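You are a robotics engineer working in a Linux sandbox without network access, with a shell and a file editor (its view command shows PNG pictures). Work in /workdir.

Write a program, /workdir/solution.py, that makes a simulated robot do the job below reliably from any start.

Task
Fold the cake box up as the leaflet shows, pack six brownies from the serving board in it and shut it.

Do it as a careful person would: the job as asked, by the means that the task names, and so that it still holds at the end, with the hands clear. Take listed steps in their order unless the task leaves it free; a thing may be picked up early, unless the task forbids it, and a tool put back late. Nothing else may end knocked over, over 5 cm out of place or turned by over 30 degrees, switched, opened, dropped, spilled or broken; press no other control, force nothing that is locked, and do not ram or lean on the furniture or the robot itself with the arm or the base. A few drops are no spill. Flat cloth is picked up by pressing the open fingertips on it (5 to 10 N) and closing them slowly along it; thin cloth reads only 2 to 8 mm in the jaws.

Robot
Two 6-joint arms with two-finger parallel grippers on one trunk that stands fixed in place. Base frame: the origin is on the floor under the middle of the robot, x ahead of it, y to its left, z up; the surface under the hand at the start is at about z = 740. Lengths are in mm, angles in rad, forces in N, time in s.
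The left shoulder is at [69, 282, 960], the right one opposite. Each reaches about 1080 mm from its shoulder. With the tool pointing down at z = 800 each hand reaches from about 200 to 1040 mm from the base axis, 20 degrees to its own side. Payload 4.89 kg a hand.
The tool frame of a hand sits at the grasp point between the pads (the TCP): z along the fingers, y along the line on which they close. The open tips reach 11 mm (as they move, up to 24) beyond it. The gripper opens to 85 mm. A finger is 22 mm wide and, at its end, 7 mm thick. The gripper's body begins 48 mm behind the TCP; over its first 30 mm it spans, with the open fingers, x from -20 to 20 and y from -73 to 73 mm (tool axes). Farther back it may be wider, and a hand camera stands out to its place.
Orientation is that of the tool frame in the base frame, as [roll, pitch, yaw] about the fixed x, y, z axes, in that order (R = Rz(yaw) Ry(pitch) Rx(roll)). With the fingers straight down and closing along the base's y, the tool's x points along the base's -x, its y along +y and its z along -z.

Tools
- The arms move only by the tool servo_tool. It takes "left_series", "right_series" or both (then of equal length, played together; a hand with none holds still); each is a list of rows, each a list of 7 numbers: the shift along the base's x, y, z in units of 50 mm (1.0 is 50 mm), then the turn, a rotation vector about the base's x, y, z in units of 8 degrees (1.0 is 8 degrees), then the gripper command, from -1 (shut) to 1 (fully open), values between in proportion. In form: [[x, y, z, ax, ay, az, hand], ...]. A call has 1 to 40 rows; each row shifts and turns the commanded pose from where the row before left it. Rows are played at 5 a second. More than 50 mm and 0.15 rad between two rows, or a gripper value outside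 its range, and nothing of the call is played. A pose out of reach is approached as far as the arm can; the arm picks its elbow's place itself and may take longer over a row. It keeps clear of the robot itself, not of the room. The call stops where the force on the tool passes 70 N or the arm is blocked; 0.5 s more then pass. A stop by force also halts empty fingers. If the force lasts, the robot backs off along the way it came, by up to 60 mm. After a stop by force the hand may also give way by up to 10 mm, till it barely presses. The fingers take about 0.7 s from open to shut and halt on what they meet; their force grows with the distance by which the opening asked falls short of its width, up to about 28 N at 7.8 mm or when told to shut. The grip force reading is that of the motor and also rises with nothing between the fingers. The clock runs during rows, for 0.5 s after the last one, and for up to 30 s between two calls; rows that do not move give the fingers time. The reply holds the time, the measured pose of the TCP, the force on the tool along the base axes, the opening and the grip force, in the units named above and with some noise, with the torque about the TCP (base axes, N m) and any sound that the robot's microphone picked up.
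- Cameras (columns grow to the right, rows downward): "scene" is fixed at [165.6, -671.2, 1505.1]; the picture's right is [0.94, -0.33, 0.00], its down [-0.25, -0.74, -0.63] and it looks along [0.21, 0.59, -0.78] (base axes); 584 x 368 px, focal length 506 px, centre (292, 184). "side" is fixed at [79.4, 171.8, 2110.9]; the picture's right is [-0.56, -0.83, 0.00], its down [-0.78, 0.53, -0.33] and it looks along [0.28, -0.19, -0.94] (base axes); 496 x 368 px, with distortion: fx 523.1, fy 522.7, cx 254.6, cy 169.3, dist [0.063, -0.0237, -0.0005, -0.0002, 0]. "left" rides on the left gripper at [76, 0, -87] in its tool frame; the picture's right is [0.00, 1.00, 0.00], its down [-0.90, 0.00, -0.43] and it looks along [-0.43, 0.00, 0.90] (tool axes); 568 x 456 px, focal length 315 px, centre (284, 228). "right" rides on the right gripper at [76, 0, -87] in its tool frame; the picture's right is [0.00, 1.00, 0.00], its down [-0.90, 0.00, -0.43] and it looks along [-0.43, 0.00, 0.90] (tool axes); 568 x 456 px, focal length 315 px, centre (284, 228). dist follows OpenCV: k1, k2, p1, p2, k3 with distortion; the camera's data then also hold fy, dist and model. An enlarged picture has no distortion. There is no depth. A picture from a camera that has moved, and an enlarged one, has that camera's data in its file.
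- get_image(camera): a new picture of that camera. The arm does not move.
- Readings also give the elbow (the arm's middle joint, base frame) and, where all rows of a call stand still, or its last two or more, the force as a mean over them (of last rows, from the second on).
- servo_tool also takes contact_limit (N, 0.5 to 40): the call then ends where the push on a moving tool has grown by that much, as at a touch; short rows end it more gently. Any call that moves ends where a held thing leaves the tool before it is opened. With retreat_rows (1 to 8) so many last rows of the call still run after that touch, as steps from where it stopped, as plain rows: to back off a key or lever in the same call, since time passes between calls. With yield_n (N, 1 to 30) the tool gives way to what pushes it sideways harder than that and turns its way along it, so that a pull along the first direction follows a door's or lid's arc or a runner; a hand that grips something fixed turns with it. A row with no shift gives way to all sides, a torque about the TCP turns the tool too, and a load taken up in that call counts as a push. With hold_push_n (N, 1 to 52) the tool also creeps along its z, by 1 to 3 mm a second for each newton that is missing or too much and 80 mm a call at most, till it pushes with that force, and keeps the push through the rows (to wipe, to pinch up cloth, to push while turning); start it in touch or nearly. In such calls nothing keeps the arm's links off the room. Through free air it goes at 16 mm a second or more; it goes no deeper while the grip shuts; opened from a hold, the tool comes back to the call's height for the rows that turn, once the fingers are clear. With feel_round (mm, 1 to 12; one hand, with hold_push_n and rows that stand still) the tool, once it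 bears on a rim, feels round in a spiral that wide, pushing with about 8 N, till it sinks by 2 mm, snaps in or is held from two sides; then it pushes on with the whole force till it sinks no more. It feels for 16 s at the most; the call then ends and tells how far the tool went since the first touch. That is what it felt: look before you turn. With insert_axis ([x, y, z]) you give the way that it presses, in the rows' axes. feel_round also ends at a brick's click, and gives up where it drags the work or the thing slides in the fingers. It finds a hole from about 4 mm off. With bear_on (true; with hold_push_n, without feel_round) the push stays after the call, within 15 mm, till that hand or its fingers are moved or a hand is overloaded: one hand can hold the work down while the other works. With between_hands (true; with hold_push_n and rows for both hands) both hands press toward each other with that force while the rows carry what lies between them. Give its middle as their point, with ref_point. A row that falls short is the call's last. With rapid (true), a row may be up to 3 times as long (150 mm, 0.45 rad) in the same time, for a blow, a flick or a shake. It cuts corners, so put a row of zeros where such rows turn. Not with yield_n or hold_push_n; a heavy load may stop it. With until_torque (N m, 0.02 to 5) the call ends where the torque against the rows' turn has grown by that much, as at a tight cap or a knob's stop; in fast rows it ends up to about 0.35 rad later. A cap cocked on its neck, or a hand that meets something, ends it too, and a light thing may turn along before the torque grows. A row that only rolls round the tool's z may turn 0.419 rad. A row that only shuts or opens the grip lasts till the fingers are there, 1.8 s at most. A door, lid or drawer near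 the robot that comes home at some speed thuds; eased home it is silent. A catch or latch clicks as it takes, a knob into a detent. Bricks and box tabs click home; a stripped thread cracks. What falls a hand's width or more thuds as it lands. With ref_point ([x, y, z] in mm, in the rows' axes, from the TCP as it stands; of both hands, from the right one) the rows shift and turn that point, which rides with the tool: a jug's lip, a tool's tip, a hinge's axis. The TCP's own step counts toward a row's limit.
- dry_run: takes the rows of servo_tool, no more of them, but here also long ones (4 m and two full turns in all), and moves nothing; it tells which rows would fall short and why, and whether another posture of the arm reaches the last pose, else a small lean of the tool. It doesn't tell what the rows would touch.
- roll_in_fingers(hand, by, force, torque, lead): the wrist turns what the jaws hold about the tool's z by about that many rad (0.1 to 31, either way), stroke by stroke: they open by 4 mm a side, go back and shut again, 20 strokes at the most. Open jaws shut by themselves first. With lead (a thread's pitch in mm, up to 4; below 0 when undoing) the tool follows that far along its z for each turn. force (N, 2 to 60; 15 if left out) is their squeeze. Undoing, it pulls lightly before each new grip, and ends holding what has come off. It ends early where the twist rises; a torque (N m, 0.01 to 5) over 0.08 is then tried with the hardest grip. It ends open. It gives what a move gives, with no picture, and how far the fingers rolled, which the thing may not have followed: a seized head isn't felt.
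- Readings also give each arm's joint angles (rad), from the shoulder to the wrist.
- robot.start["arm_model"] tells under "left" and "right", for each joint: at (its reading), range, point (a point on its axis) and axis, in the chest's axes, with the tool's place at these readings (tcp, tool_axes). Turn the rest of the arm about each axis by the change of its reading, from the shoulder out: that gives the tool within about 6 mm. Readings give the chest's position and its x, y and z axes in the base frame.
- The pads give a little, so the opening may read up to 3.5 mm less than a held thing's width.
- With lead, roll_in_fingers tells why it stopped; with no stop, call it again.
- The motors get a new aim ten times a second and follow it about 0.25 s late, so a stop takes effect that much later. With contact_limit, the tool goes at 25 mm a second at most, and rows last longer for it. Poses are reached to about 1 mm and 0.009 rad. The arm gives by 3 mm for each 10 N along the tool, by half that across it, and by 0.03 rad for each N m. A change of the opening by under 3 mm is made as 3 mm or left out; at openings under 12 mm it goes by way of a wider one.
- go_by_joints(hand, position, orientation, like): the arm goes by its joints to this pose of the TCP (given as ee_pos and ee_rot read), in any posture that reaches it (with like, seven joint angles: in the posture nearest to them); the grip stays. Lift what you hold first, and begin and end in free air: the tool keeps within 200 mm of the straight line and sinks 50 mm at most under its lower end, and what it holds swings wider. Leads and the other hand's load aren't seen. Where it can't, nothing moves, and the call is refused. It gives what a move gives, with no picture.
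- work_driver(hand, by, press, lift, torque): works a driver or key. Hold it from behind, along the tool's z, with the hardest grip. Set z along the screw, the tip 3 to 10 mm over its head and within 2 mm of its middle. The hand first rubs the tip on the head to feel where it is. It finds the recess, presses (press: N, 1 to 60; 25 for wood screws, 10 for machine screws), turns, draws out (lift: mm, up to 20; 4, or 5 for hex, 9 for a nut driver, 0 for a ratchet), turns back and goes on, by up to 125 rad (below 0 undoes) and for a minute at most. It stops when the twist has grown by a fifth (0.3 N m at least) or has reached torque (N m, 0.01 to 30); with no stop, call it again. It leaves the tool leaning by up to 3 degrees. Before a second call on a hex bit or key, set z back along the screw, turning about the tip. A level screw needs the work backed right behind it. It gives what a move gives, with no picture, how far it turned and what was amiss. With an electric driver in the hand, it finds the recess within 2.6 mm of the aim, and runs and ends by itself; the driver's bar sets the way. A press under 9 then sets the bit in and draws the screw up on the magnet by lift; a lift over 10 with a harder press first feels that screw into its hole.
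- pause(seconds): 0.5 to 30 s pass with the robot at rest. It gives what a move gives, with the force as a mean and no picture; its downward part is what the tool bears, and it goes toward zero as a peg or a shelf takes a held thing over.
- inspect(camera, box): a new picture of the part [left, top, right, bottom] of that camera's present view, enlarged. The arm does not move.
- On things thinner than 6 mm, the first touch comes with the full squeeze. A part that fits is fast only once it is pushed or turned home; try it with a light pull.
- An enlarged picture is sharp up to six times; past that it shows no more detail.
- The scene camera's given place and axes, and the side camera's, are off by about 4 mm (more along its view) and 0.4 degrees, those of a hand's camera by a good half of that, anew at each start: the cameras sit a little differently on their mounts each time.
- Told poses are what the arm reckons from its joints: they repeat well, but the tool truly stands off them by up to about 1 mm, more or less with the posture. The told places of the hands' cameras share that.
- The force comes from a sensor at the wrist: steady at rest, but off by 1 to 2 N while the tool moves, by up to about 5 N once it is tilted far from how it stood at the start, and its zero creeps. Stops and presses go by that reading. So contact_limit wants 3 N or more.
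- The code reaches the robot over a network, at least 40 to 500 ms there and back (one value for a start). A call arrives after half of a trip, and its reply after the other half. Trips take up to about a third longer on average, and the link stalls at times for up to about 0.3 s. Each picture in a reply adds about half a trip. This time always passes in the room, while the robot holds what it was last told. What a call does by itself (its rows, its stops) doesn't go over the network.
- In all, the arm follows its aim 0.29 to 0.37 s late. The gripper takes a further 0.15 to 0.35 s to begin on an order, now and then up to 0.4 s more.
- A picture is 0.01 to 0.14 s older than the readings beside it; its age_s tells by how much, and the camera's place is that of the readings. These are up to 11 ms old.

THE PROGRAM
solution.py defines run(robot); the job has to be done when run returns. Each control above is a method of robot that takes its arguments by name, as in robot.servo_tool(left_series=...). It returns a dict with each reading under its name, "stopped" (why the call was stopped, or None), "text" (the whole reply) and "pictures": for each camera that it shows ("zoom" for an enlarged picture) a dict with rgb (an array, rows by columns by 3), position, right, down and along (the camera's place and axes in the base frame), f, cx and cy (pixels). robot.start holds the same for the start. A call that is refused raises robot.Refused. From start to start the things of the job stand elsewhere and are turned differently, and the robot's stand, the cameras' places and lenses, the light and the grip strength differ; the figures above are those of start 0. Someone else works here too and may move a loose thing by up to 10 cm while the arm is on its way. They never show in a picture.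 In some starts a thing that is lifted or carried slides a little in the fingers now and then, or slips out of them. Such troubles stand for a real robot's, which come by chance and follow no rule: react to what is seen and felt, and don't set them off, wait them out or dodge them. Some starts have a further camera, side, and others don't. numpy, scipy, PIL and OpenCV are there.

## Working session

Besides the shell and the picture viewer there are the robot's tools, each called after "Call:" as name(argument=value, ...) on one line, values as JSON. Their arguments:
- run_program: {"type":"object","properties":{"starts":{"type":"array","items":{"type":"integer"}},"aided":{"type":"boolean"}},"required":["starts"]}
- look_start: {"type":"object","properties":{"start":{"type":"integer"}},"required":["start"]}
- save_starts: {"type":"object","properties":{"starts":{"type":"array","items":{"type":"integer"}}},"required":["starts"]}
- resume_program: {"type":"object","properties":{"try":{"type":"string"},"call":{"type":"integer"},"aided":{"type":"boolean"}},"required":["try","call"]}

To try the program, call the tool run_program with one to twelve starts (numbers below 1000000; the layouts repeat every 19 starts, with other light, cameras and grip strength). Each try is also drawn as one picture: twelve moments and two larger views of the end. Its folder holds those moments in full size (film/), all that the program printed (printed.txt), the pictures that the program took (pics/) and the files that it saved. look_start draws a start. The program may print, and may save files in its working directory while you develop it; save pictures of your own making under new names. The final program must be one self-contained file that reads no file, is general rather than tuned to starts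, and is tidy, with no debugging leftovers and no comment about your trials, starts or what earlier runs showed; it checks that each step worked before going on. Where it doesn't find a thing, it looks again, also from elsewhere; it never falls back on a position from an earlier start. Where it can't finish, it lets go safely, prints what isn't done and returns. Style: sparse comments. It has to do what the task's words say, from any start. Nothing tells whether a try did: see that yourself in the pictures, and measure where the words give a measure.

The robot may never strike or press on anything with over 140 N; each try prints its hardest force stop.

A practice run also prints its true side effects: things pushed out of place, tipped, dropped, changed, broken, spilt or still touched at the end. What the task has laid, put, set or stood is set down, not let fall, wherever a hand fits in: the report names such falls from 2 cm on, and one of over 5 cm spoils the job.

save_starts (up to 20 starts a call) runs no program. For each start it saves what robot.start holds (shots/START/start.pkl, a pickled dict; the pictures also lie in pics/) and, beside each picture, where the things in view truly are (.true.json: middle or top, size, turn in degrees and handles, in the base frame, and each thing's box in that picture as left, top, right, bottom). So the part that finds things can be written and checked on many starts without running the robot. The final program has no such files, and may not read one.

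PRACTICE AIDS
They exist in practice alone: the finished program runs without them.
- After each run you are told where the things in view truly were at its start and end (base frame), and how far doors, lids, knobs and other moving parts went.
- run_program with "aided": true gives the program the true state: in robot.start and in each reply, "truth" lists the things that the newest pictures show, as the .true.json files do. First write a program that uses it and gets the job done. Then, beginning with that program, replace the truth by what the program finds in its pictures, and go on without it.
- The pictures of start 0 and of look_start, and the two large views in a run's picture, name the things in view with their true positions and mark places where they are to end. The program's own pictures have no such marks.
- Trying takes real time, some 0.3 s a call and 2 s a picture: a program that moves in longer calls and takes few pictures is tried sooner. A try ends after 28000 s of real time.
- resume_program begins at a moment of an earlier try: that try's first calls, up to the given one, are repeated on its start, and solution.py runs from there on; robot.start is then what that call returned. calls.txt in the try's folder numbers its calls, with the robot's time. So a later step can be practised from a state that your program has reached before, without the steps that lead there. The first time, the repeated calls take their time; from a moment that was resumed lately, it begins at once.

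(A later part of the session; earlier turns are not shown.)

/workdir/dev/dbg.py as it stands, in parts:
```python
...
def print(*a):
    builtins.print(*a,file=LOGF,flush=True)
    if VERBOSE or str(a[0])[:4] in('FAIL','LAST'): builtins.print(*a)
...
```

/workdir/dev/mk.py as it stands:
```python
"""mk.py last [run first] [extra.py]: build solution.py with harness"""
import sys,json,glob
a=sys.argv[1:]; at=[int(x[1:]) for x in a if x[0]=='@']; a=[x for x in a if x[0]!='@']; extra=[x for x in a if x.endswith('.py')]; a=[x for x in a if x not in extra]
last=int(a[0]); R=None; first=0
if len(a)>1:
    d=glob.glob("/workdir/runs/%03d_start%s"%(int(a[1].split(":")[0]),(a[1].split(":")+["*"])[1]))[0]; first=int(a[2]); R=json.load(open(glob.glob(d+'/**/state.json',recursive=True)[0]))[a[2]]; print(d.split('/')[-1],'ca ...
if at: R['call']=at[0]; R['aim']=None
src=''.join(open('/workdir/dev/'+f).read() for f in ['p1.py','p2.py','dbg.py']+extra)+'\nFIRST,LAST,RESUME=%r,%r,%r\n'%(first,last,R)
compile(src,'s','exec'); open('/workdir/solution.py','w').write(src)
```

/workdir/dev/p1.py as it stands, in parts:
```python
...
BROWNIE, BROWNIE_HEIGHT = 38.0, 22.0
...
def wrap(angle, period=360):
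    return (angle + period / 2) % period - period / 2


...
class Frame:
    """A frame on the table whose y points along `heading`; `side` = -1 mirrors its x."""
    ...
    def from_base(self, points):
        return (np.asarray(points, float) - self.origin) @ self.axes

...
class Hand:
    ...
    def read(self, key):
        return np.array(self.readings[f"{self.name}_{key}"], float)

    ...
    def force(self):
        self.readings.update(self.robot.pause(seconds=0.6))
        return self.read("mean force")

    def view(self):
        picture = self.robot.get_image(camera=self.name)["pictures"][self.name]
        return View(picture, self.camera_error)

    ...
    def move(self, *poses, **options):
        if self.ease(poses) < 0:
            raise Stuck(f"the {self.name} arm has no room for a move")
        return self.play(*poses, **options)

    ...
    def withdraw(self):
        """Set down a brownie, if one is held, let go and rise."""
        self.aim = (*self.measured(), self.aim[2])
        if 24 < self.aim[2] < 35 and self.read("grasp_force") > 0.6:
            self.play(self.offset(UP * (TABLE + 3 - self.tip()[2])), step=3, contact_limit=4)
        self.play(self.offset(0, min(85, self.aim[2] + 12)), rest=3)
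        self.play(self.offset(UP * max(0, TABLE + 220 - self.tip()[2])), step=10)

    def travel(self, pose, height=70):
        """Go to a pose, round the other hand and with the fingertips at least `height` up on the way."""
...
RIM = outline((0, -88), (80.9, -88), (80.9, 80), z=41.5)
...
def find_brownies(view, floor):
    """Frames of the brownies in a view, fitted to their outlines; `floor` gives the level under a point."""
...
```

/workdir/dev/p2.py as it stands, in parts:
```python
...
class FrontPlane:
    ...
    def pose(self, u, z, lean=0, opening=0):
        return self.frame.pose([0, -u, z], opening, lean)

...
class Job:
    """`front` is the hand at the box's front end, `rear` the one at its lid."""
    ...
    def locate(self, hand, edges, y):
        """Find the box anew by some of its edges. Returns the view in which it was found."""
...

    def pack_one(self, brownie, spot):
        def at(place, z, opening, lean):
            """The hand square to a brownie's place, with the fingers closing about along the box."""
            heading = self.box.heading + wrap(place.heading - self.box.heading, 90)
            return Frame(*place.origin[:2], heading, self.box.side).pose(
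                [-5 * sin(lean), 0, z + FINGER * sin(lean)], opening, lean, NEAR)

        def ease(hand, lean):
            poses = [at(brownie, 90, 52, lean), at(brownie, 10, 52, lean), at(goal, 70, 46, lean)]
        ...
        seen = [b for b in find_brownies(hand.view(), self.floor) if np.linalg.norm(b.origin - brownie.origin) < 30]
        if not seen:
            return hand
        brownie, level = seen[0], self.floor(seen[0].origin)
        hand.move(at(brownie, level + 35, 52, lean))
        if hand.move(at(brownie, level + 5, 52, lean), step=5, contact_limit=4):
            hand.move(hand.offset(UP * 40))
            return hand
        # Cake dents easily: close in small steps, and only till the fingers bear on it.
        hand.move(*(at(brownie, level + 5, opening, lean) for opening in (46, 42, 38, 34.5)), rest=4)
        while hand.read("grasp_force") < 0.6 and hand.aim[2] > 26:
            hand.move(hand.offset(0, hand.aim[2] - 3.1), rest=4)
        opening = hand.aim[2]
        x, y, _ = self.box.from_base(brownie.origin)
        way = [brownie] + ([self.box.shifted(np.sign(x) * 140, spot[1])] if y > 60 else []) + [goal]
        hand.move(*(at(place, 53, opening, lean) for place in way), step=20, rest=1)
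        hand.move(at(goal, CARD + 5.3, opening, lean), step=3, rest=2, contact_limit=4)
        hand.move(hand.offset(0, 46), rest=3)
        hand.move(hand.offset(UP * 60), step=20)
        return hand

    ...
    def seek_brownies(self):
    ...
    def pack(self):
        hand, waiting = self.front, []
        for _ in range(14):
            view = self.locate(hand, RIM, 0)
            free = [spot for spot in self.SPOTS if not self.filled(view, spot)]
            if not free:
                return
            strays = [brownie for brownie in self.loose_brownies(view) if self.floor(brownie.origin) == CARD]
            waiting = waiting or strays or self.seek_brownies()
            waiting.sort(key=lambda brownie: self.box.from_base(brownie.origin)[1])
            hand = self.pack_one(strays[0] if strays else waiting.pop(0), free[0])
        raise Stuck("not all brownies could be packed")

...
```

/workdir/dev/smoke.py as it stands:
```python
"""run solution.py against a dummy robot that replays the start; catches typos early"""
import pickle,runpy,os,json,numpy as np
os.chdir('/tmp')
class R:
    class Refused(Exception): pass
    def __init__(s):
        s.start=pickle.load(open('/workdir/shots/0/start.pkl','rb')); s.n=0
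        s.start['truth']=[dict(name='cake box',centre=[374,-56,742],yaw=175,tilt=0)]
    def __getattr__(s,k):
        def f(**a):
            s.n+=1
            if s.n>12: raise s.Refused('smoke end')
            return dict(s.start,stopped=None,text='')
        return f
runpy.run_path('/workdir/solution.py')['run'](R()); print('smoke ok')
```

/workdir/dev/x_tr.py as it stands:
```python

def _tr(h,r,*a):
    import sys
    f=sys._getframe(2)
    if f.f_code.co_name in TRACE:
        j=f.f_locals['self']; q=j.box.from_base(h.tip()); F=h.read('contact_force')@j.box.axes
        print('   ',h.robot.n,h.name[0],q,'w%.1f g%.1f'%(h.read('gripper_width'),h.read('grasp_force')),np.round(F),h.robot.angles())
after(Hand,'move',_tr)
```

```bash
cd /workdir/runs; ls 084_start37/pics | grep png | tail -14; cat 084_start37/printed.txt | tail -20; cd /workdir/dev; cat mont.py; grep -n -B3 -A6 STOP ../runs/084_start31/log.txt | cut -c1-110 | tail -40;  grep -n -B3 -A6 STOP ../runs/084_start35/log.txt | cut -c1-110 | tail -40
```

```text
292_left.png
301_left.png
305_left.png
315_left.png
319_left.png
329_left.png
333_left.png
344_left.png
347_left.png
351_left.png
354_left.png
357_left.png
360_left.png
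363_left.png
FAIL Stuck('no more brownies are to be seen') call 313 bw=32 Lbe=82 Llidwg=93 lid=-1 lidflap=47 Rbe=82 Rlidwg=93 Rs=89 [('pack', 997), ('seek_brownies', 987)]
import sys,cv2,numpy as np,glob,os
# usage: mont.py out cols width files...
out=sys.argv[1]; cols=int(sys.argv[2]); W=int(sys.argv[3]); fs=sys.argv[4:]
ims=[]
for f in fs:
    im=cv2.imread(f); h=int(W*0.75); s=min(W/im.shape[1],h/im.shape[0])
    im=cv2.resize(im,None,fx=s,fy=s,interpolation=cv2.INTER_AREA if s<1 else cv2.INTER_CUBIC)
    c=np.zeros((h,W,3),np.uint8); c[:im.shape[0],:im.shape[1]]=im[:h,:W]
    cv2.putText(c,os.path.basename(f)[:-4],(3,14),0,0.5,(0,255,255),1); ims.append(c)
while len(ims)%cols: ims.append(ims[0]*0)
cv2.imwrite(out,np.vstack([np.hstack(ims[i:i+cols]) for i in range(0,len(ims),cols)]))
75-    219 l [-193.9  -21.3   88.5] w51.9 g0.1 [ 1. -1.  0.] fw=89 inw=95 Lbe=82 Lfe=90 Llidwg=94 Ls=88 wtop=8
76-    221 l [-194.4  -21.6   41.8] w51.9 g0.0 [ 1. -1. -0.] fw=89 inw=95 Lbe=82 Lfe=90 Ls=88 wtop=84
77-    222 l [-194.1  -21.5   11.6] w51.9 g0.2 [ 1. -1. -1.] bw=32 fw=89 inw=95 Lbe=82 Lfe=90 Ls=88 wtop=84
78:  STOP 223 stopped in row 8 (left hand): the held thing left the tool; the commanded pose is now the measur
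79-    223 l [-194.1  -21.5   12. ] w36.8 g0.2 [ 0. -1. -0.] bw=32 fw=89 inw=95 Lbe=82 Lfe=90 Ls=88 wtop=84
80:  STOP 224 stopped in row 5 (left hand): the held thing left the tool; the commanded pose is now the measur
81-    224 l [-194.1  -21.5   11.3] w32.3 g0.8 [ 1. -1. -0.] bw=32 fw=89 inw=95 Lbe=82 Lfe=90 Ls=88 wtop=84
82-    225 l [ 45.5 -29.2  52.5] w32.3 g1.3 [ 0. -0. -1.] fw=89 inw=95 Lfe=90 Ls=88 Rbe=82 Rfe=90 Rs=89 wtop=8
83-    226 l [ 45.7 -29.3   7.8] w32.3 g1.3 [ 1. -1.  0.] fw=89 inw=95 Lfe=90 Ls=88 Rbe=82 Rfe=90 Rs=89 wtop=8
84-    227 l [ 45.7 -29.3   9.1] w46.3 g0.1 [ 1. -1.  1.] fw=89 inw=95 Lfe=90 Ls=88 Rbe=82 Rfe=90 Rs=89 wtop=8
85-    228 l [ 46.  -29.5  69.1] w46.3 g0.1 [ 0. -0.  0.] fw=89 inw=95 Lfe=90 Ls=88 Rbe=82 Rfe=90 Rs=89 wtop=8
86-  loc 230 l [-0.9  0.7] 0.1 f26 fw=89 inw=95 Lbe=82 Lfe=90 Ls=88 Rfe=90 Rs=89 wtop=84
89-    234 r [-195.3  -71.6   11.1] w35.3 g0.4 [ 1. -0.  1.] fw=89 inw=96 Rbe=81 Rfe=90 Rs=88 wtop=83
90:  STOP 235 stopped in row 5 (right hand): the held thing left the tool; the commanded pose is now the measu
91-    235 r [-195.3  -71.6   10.4] w32.5 g1.2 [1. 0. 1.] fw=89 inw=96 Rbe=81 Rfe=90 Rs=88 wtop=83
92-    236 r [ -0.1 -28.7  52.8] w32.5 g1.5 [-0.  0.  0.] fw=89 inw=96 Lbe=81 Lfe=90 Ls=88 Rfe=90 Rs=88 wtop=8
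93-    237 r [ -0.3 -28.7   8.3] w32.5 g0.8 [ 0. -0.  1.] fw=89 inw=96 Lbe=81 Lfe=90 Ls=88 Rfe=90 Rs=88 wtop=8
94-    238 r [ -0.3 -28.7   9.6] w46.5 g0.0 [ 1. -0.  1.] fw=89 inw=96 Lbe=81 Lfe=90 Ls=88 Rfe=90 Rs=88 wtop=8
95-    239 r [ -0.3 -29.   69.2] w46.5 g0.1 [ 1. -0.  1.] fw=89 inw=96 Lbe=81 Lfe=90 Ls=88 Rfe=90 Rs=88 wtop=8
96-  loc 241 r [-0.4  0.4] 0.3 f31 fw=89 inw=96 Lfe=90 Ls=88 Rbe=81 Rfe=90 Rs=88 wtop=83
97-    244 r [-191.4   -0.8   90.3] w52.5 g0.0 [ 0. -0.  1.] inw=96 Rbe=81 Rfe=90 Rlidwg=93 Rs=88 wtop=83
98-    246 r [-191.4   -0.7   43.4] w52.5 g0.0 [ 0. -0.  1.] fw=89 inw=96 Rbe=81 Rfe=90 Rs=88 wtop=83
99-    247 r [-191.6   -0.5   12.8] w52.5 g0.0 [ 0. -0.  1.] fw=89 inw=96 Rbe=81 Rfe=90 Rs=88 wtop=83
100:  STOP 248 stopped in row 8 (right hand): the held thing left the tool; the commanded pose is now the meas
101-    248 r [-191.5   -0.2   12.6] w35.7 g1.5 [ 0. -1.  2.] fw=89 inw=96 Rbe=81 Rfe=90 Rs=88 wtop=83
102-    249 r [-46.2 -29.2  53. ] w35.7 g0.9 [-0. -0.  1.] fw=89 inw=96 Lfe=90 Ls=88 Rbe=81 Rfe=90 Rs=88 wtop=
103-    250 r [-46.4 -29.1   8.6] w35.3 g1.5 [-0. -1.  0.] fw=89 inw=96 Lfe=90 Ls=88 Rbe=81 Rfe=90 Rs=88 wtop=
104-    251 r [-46.4 -29.2   9.6] w46.5 g0.1 [ 0. -0.  1.] fw=89 inw=96 Lfe=90 Ls=88 Rbe=81 Rfe=90 Rs=88 wtop=
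105-    252 r [-46.3 -29.2  69.2] w46.5 g0.0 [ 1. -0.  1.] fw=89 inw=96 Lfe=90 Ls=88 Rbe=81 Rfe=90 Rs=88 wtop=
106-  loc 254 r [-0.5  0.6] 0.2 f33 fw=89 inw=96 Lfe=90 Ls=88 Rbe=81 Rfe=90 Rs=88 wtop=83
--
125-    283 l [-184.7  215.6   89.4] w52.1 g0.0 [ 1. -0. -0.] bw=30 Llidwg=93 lid=-1 lidflap=50 Rbe=81 Rlidwg=
126-    285 l [-188.5  215.2   43.2] w52.1 g0.0 [ 0. -1.  0.] bw=30 Llidwg=93 lid=-1 lidflap=50 Rbe=81 Rlidwg=
127-    286 l [-188.6  215.    13.1] w52.1 g0.1 [ 0. -0. -1.] bw=30 Llidwg=93 lid=-1 lidflap=50 Rbe=81 Rlidwg=
128:  STOP 287 stopped in row 8 (left hand): the held thing left the tool; the commanded pose is now the measu
129-    287 l [-188.5  215.1   13.1] w35.3 g0.6 [ 0. -0. -0.] bw=30 Llidwg=93 lid=-1 lidflap=50 Rbe=81 Rlidwg=
130-    288 l [-46.   30.4  52.5] w35.3 g0.9 [-0. -0. -0.] bw=30 fw=89 inw=96 Lbe=81 Rbe=81 Rfe=90 Rs=88 wtop=
131-    289 l [-46.2  30.5   8.3] w35.3 g1.2 [ 0. -0. -0.] bw=30 fw=89 inw=96 Lbe=81 Rbe=81 Rfe=90 Rs=88 wtop=
132-    290 l [-46.2  30.5   9.4] w45.8 g0.1 [0. 0. 0.] bw=30 fw=89 inw=96 Lbe=81 Rbe=81 Rfe=90 Rs=88 wtop=83
133-    291 l [-45.8  30.3  69.3] w45.8 g0.0 [ 0. -0. -1.] bw=30 fw=89 inw=96 Lbe=81 Rbe=81 Rfe=90 Rs=88 wtop=
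134-  loc 293 l [1.6 0.2] 0.4 f29 fw=89 inw=96 Lfe=90 Ls=88 Rbe=81 Rfe=90 Rs=88 wtop=83
--
143-    307 r [ -0.5 -54.9 104.8] w47.2 g0.1 [-0. -0.  1.] bw=91 Lbe=90 Llidwg=93 lid=67 lidflap=50 Rbe=90 Rli
144-    308 r [ -0.3 -59.8  88.5] w44.4 g0.4 [ 0. -1.  1.] bw=89 fw=89 inw=87 Lbe=89 lid=70 lidflap=52 Rbe=89 
145-    309 r [ -0.4 -57.5  82.6] w39.5 g1.8 [ 0. -3.  3.] bw=85 fw=89 inw=87 Lbe=89 lid=77 lidflap=70 Rbe=89 
146:  STOP 310 stopped in row 5 (right hand): the held thing left the tool; the commanded pose is now the meas
147-    310 r [ -0.5 -54.9  78.9] w29.7 g2.1 [ 0. -4.  3.] bw=85 fw=89 inw=87 Lbe=89 lid=78 lidflap=97 Rbe=89 
148-    311 r [  0.4 -55.9  65.6] w30.1 g2.8 [ 0. -6.  3.] bw=85 fw=89 inw=87 Lbe=89 lid=82 lidflap=100 Rbe=89
149-    312 r [ -0.  -56.8  55.1] w29.7 g1.8 [ 1. -5.  3.] bw=86 fw=89 inw=87 Lbe=89 lid=86 lidflap=101 Rbe=89
150-    313 r [  0.6 -72.9  60. ] w59.8 g0.0 [ 0. -1.  1.] bw=86 fw=89 inw=87 Lbe=89 lid=86 lidflap=88 Rbe=89 
151-    314 r [  0.1 -74.5  37.2] w59.8 g0.3 [ 1. -1.  2.] bw=87 fw=89 inw=87 Lfe=90 lid=94 lidflap=85 Rfe=90 
152-    315 r [  0.1 -74.4  79. ] w59.8 g0.0 [ 0. -0.  1.] bw=87 fw=89 inw=87 Lbe=89 lid=94 lidflap=85 Rbe=89 
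```

```bash
cd /workdir/runs; python ../dev/mont.py /tmp/m.png 3 500 084_start37/pics/{333,344,347,351,354,357}_left.png; ls 084_start37/film; sed -n 285,290p 084_start37/calls.txt
```

```text
00_0s.png
01_28s.png
02_68s.png
03_96s.png
04_142s.png
05_185s.png
06_265s.png
07_338s.png
08_475s.png
09_586s.png
10_765s.png
11_825s.png
285 775.7 s servo_tool
286 777.7 s servo_tool
287 780.2 s servo_tool
288 782.2 s servo_tool
289 783.9 s servo_tool
290 788.2 s servo_tool
```

View /tmp/m.png

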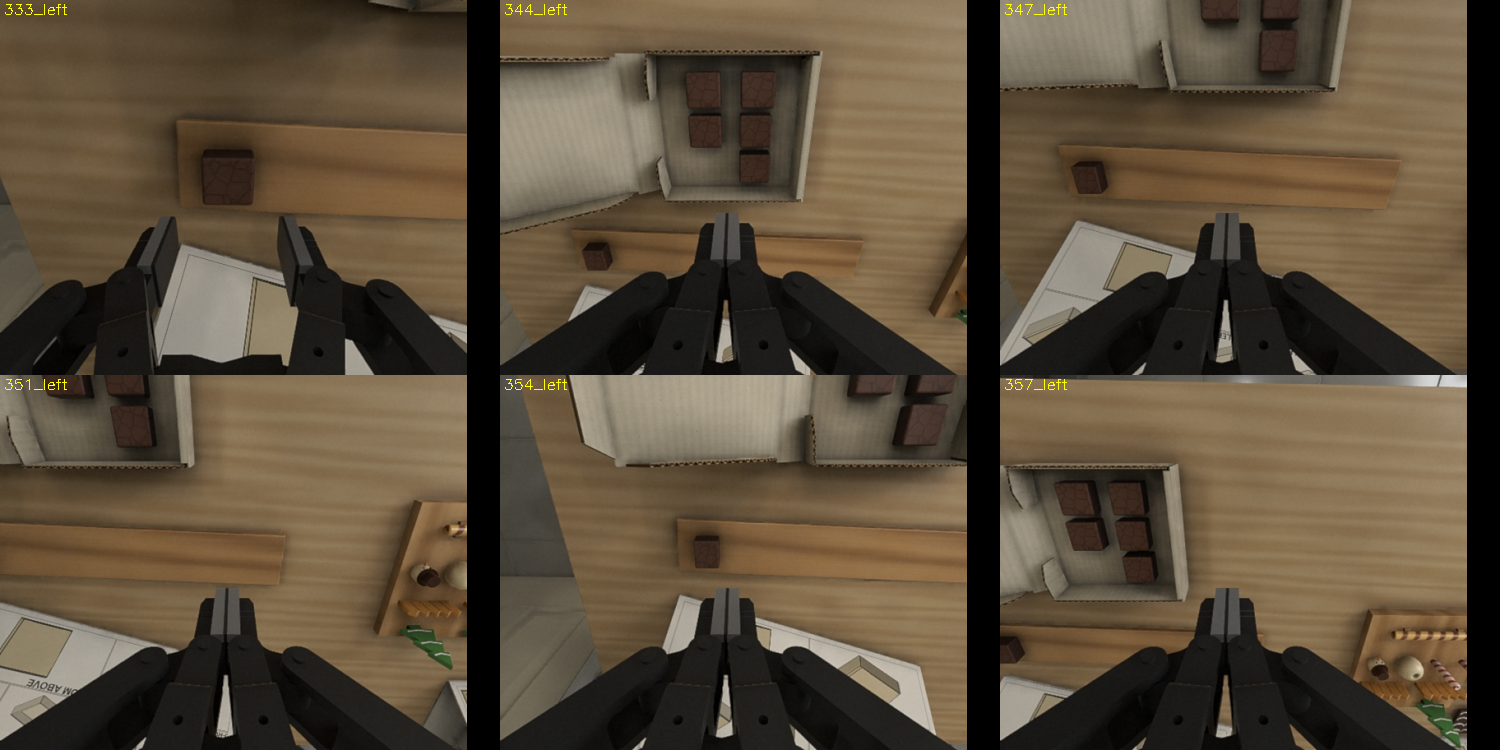

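```bash
cd /workdir/dev; cat > x_exp.py <<'EOF'
TRACE=[]
def pack(s):
    h=s.front
    s.locate(h,RIM,0)
    bs=s.seek_brownies(); bs.sort(key=lambda b:s.box.from_base(b.origin)[1])
    print('LAST',len(bs),s.robot.br[0])
    def truth(b):
        o=min(s.robot.br,key=lambda o:np.linalg.norm(np.array(o['centre'][:2])-b.origin[:2])); return o
    def go(b,seq,slow):
        def at(z,o): return Frame(*b.origin[:2],s.box.heading+wrap(b.heading-s.box.heading,90),s.box.side).pose([0,0,z],o)
        h.travel(at(90,52),170); h.move(at(90,52),rest=2)
        b=[c for c in find_brownies(h.view(),s.floor) if np.linalg.norm(c.origin-b.origin)<30][0]
        h.move(at(43,52)); h.move(at(13,52),step=5,rest=1); out=[]
        if slow:
            for o in seq:
                h.move(at(13,o),rest=3); out.append('%g:w%.1f g%.1f'%(o,h.read('gripper_width'),h.read('grasp_force')))
        else: h.move(*(at(13,o) for o in seq),rest=4)
        v=[]
        for _ in range(4): h.force(); v.append([h.read('gripper_width'),h.read('grasp_force')])
        out.append('w%.1f g%.1f'%tuple(np.mean(v,0)))
        h.move(at(53,seq[-1]),step=20,rest=2); out.append('up w%.1f g%.1f'%(h.read('gripper_width'),h.read('grasp_force')))
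        h.view(); o=truth(b); out.append('z%.1f'%o['centre'][2])
        h.move(at(13.2,seq[-1]),step=5,rest=2); h.move(at(13.2,52),rest=3); h.move(at(90,52),rest=2); h.view(); o=truth(b)
        print('LAST',seq,slow,' | '.join(out),o.get('size'))
    for b,(seq,slow) in zip(bs,[([47.2,44.1,41,37.9],1),([46.3,43.2,40.1,37],1),([45.5,42.4,39.3,36.2],1),([44.7,41.6,38.5,35.4],1),([46,42,38,34.5],0),([46,42.6,39.4,36.2],0)]):
        go(b,seq,slow)
Job.pack=pack
EOF
python mk.py 6 84:37 6 x_tr.py x_exp.py && python smoke.py
```

```text
084_start37 call 210
FAIL IndexError('list index out of range') call 217  [('pack', 1161)]
smoke ok
```

Call:
resume_program(try="084_start37", call=210, aided=true)

```text
start 37: the program ran to its end; ended at 670 s after 25 calls; force stops 0; side effects: none; picture: runs/085_start37/film.png
truly, at the start (base frame, mm): cake box middle [719.0, 202.0, 742.0], turned 123.0 degrees; brownie middle [907.0, 145.0, 759.0], turned -133.0 degrees; cake box inside top [717.0, 201.0, 743.0], turned 123.0 degrees; brownie middle [650.0, -108.0, 759.0], turned -134.0 degrees; brownie middle [750.0, -4.0, 759.0], turned -131.0 degrees; brownie middle [857.0, 93.0, 759.0], turned -140.0 degrees; brownie middle [807.0, 41.0, 759.0], turned -135.0 degrees; brownie middle [700.0, -56.0, 759.0], turned -138.0 degrees; cake box right side middle [664.0, 287.0, 742.0], turned to -0.0 degrees (shut 90.0, open 0.0); cake box right front ear middle [754.0, 345.0, 742.0], turned to -0.0 degrees (shut 90.0, open 0.0); cake box right back ear middle [575.0, 229.0, 742.0], turned to 0.0 degrees (shut 90.0, open 0.0); leaflet middle [904.0, -187.0, 873.0], turned -154.0 degrees; cake box front wall middle [808.0, 260.0, 742.0], turned to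 -0.1 degrees (shut 90.0, open 0.0); cake box wall top middle [827.0, 272.0, 742.0], turned to -0.0 degrees (shut 90.0, open 0.0); cake box back wall middle [630.0, 144.0, 742.0], turned to -0.1 degrees (shut 90.0, open 0.0); cake box inner wall middle [846.0, 284.0, 742.0], turned to 0.0 degrees (shut 90.0, open 0.0)
truly, at the end (base frame, mm): cake box middle [654.0, 168.0, 741.0], turned 136.0 degrees; brownie middle [908.0, 143.0, 759.0], turned -134.0 degrees; cake box inside top [653.0, 166.0, 743.0], turned 136.0 degrees; brownie middle [650.0, -109.0, 759.0], turned -135.0 degrees; brownie middle [751.0, -5.0, 759.0], turned -132.0 degrees; brownie middle [858.0, 91.0, 759.0], turned -141.0 degrees; brownie middle [808.0, 39.0, 759.0], turned -136.0 degrees; brownie middle [701.0, -57.0, 759.0], turned -139.0 degrees; cake box left front ear middle [754.0, 187.0, 762.0], turned to 89.5 degrees (shut 90.0, open 0.0); serving board middle [781.0, 16.0, 744.0], turned -137.0 degrees; cake box left side middle [713.0, 111.0, 761.0], turned to 88.4 degrees (shut 90.0, open 0.0); cake box wall top middle [712.0, 228.0, 781.0], turned to 83.0 degrees (shut 90.0, open 0.0); cake box front wall middle [715.0, 230.0, 761.0], turned to 89.3 degrees (shut 90.0, open 0.0); cake box inner wall middle [710.0, 225.0, 762.0], turned to 95.8 degrees (shut 90.0, open 0.0); snowman head middle [1072.0, 290.0, 767.0], turned -135.0 degrees; fence panel middle [1126.0, 271.0, 766.0], turned -135.0 degrees
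truly, parts that move: cake box right side turns from 90 (shut) to 0 (open) degrees: -0 at the start, -0 to 154.1 on the way, 88.8 at the end; cake box right front ear turns from 90 (shut) to 0 (open) degrees: -0 at the start, -56.7 to 160.9 on the way, 89.5 at the end; cake box right back ear turns from 90 (shut) to 0 (open) degrees: 0 at the start, -56.7 to 159.5 on the way, 82.3 at the end; cake box front wall turns from 90 (shut) to 0 (open) degrees: -0.1 at the start, -0.1 to 90.6 on the way, 89.3 at the end; cake box wall top turns from 90 (shut) to 0 (open) degrees: -0 at the start, -0 to 102.2 on the way, 83 at the end; cake box back wall turns from 90 (shut) to 0 (open) degrees: -0.1 at the start, -0.1 to 90.1 on the way, 31.6 at the end; cake box inner wall turns from 90 (shut) to 0 (open) degrees: 0 at the start, -3.6 to 109.8 on the way, 95.8 at the end; cake box left lid wing turns from 90 (shut) to 0 (open) degrees: 0 at the start, 0 to 172 on the way, 93.4 at the end
LAST 6 {'name': 'brownie', 'centre': [908.0, 143.0, 759.0], 'size': [38.0, 38.0, 22.0], 'yaw': -134.0, 'tilt': 0, 'foot_top_z': [748.0, 770.0]}
LAST [47.2, 44.1, 41, 37.9] 1 47.2:w47.2 g0.1 | 44.1:w43.9 g0.0 | 41:w41.2 g0.0 | 37.9:w38.0 g0.0 | w38.0 g0.1 | up w38.0 g0.2 | z759.0 [38.0, 38.0, 22.0]
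FAIL Stuck('the left arm has no room for a move') call 235 fw=89 inw=96 Lfe=90 Ls=88 wtop=83 [('pack', 1181), ('go', 1166), ('travel', 299), ('move', 244)]
```

```bash
cd /workdir/dev; sed -i 's/h.travel(at(90,52),170)/h.travel(at(90,52),90)/; s/(\[47.2,44.1,41,37.9\],1),/([46.8,43.7,40.6,37.5],1),/' x_exp.py; python mk.py 6 84:37 6 x_tr.py x_exp.py
```

```text
084_start37 call 210
```

Call:
resume_program(try="084_start37", call=210, aided=true)

```text
start 37: the program ran to its end; ended at 790 s after 114 calls; force stops 0; side effects: none; picture: runs/086_start37/film.png
truly, at the start (base frame, mm): cake box middle [719.0, 202.0, 742.0], turned 123.0 degrees; brownie middle [907.0, 145.0, 759.0], turned -133.0 degrees; cake box inside top [717.0, 201.0, 743.0], turned 123.0 degrees; brownie middle [650.0, -108.0, 759.0], turned -134.0 degrees; brownie middle [750.0, -4.0, 759.0], turned -131.0 degrees; brownie middle [857.0, 93.0, 759.0], turned -140.0 degrees; brownie middle [807.0, 41.0, 759.0], turned -135.0 degrees; brownie middle [700.0, -56.0, 759.0], turned -138.0 degrees; cake box right side middle [664.0, 287.0, 742.0], turned to -0.0 degrees (shut 90.0, open 0.0); cake box right front ear middle [754.0, 345.0, 742.0], turned to -0.0 degrees (shut 90.0, open 0.0); cake box right back ear middle [575.0, 229.0, 742.0], turned to 0.0 degrees (shut 90.0, open 0.0); leaflet middle [904.0, -187.0, 873.0], turned -154.0 degrees; cake box front wall middle [808.0, 260.0, 742.0], turned to -0.1 degrees (shut 90.0, open 0.0); cake box wall top middle [827.0, 272.0, 742.0], turned to -0.0 degrees (shut 90.0, open 0.0); cake box back wall middle [630.0, 144.0, 742.0], turned to -0.1 degrees (shut 90.0, open 0.0); cake box inner wall middle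 [846.0, 284.0, 742.0], turned to 0.0 degrees (shut 90.0, open 0.0)
truly, at the end (base frame, mm): cake box middle [654.0, 168.0, 741.0], turned 136.0 degrees; brownie middle [908.0, 142.0, 759.0], turned -134.0 degrees; brownie middle [858.0, 91.0, 759.0], turned -140.0 degrees; brownie middle [808.0, 39.0, 759.0], turned -136.0 degrees; brownie middle [751.0, -6.0, 759.0], turned -131.0 degrees; brownie middle [700.0, -57.0, 759.0], turned -139.0 degrees; brownie middle [650.0, -108.0, 759.0], turned -134.0 degrees; cake box left lid wing middle [580.0, -18.0, 818.0], turned to 93.4 degrees (shut 90.0, open 0.0); cake box left back ear middle [637.0, 64.0, 761.0], turned to 81.5 degrees (shut 90.0, open 0.0); cake box lid middle [522.0, 31.0, 804.0], turned to -0.6 degrees (shut 90.0, open 0.0); cake box lid flap middle [471.0, -21.0, 861.0], turned to 47.0 degrees (shut 90.0, open 0.0); serving board middle [781.0, 16.0, 744.0], turned -137.0 degrees; cake box back wall middle [582.0, 94.0, 752.0], turned to 31.6 degrees (shut 90.0, open 0.0); cake box left side middle [713.0, 111.0, 761.0], turned to 88.4 degrees (shut 90.0, open 0.0); leaflet middle [904.0, -187.0, 873.0], turned -154.0 degrees; cake box right lid wing middle [471.0, 88.0, 818.0], turned to 93.2 degrees (shut 90.0, open 0.0)
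truly, parts that move: cake box right side turns from 90 (shut) to 0 (open) degrees: -0 at the start, -0 to 88.8 on the way, 88.8 at the end; cake box right front ear turns from 90 (shut) to 0 (open) degrees: -0 at the start, -0 to 89.5 on the way, 89.5 at the end; cake box right back ear turns from 90 (shut) to 0 (open) degrees: 0 at the start, 0 to 82.3 on the way, 82.3 at the end; cake box front wall turns from 90 (shut) to 0 (open) degrees: -0.1 at the start, -0.1 to 89.3 on the way, 89.3 at the end; cake box wall top turns from 90 (shut) to 0 (open) degrees: -0 at the start, -0 to 83 on the way, 83 at the end; cake box back wall turns from 90 (shut) to 0 (open) degrees: -0.1 at the start, -0.1 to 31.6 on the way, 31.6 at the end; cake box inner wall turns from 90 (shut) to 0 (open) degrees: 0 at the start, 0 to 95.8 on the way, 95.8 at the end; cake box left back ear turns from 90 (shut) to 0 (open) degrees: 81.5 at the start, 81.5 to 81.5 on the way, 81.5 at the end
LAST 6 {'name': 'brownie', 'centre': [908.0, 143.0, 759.0], 'size': [38.0, 38.0, 22.0], 'yaw': -134.0, 'tilt': 0, 'foot_top_z': [748.0, 770.0]}
LAST [46.8, 43.7, 40.6, 37.5] 1 46.8:w46.8 g0.1 | 43.7:w43.6 g0.0 | 40.6:w40.9 g0.1 | 37.5:w38.0 g0.5 | w38.0 g0.6 | up w38.0 g0.0 | z798.0 [38.0, 38.0, 22.0]
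LAST [46.3, 43.2, 40.1, 37] 1 46.3:w46.8 g0.1 | 43.2:w42.8 g0.0 | 40.1:w40.0 g0.1 | 37:w37.3 g1.7 | w37.4 g1.0 | up w37.6 g0.8 | z799.0 [38.0, 38.0, 22.0]
LAST [45.5, 42.4, 39.3, 36.2] 1 45.5:w45.2 g0.1 | 42.4:w42.5 g0.0 | 39.3:w39.2 g0.0 | 36.2:w36.7 g1.0 | w36.7 g0.8 | up w36.7 g0.6 | z799.0 [38.0, 38.0, 22.0]
LAST [44.7, 41.6, 38.5, 35.4] 1 44.7:w44.5 g0.1 | 41.6:w41.6 g0.1 | 38.5:w38.3 g0.1 | 35.4:w35.3 g1.6 | w35.3 g1.1 | up w35.3 g1.1 | z798.0 [38.0, 38.0, 22.0]
LAST [46, 42, 38, 34.5] 0 w35.3 g1.1 | up w35.3 g1.4 | z799.0 [38.0, 38.0, 22.0]
LAST [46, 42.6, 39.4, 36.2] 0 w36.4 g0.9 | up w36.4 g0.4 | z799.0 [38.0, 38.0, 22.0]
LAST 6 packing call 324 t790 bw=32 Lbe=82 Llidwg=93 Ls=88 lid=-1 lidflap=47 Rlidwg=93
```

```bash
cd /workdir/dev; cp p2.py p2_084.py; python - <<'EOF'
s=open('p2.py').read()
old=s[s.index("        # Cake dents easily"):s.index("        x, y, _ = self.box.from_base(brownie.origin)\n        way")]
new='''        # Cake dents easily: close in small steps, to just under its width.
        hand.move(*(at(brownie, level + 5, opening + gap, lean) for gap in (9.6, 6.4, 3.2, 0)), rest=4)
'''
s=s.replace(old,new).replace("def pack_one(self, brownie, spot):","def pack_one(self, brownie, spot, opening):")
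s=s.replace("        for _ in range(14):\n            view = self.locate(hand, RIM, 0)","        for attempt in range(14):\n            view = self.locate(hand, RIM, 0)")
s=s.replace("            hand = self.pack_one(strays[0] if strays else waiting.pop(0), free[0])",
"""            misses = max(0, attempt + len(free) - len(self.SPOTS))
            opening = BROWNIE - min(3, 1.5 + 0.4 * misses)
            hand = self.pack_one(strays[0] if strays else waiting.pop(0), free[0], opening)""")
open('p2.py','w').write(s)
s=open('p1.py').read()
s=s.replace('if 24 < self.aim[2] < 35 and self.read("grasp_force") > 0.6:','if BROWNIE - 3.5 < self.aim[2] < BROWNIE:')
open('p1.py','w').write(s)
EOF
python mk.py 7 x_tr.py x_roll.py && python smoke.py
```

```text
FAIL Refused('smoke end') call 12  [('survey', 595), ('calibrate', 601), ('locate', 563), ('scene', 538), ('f', 1107), ('f', 12)]
smoke ok
```

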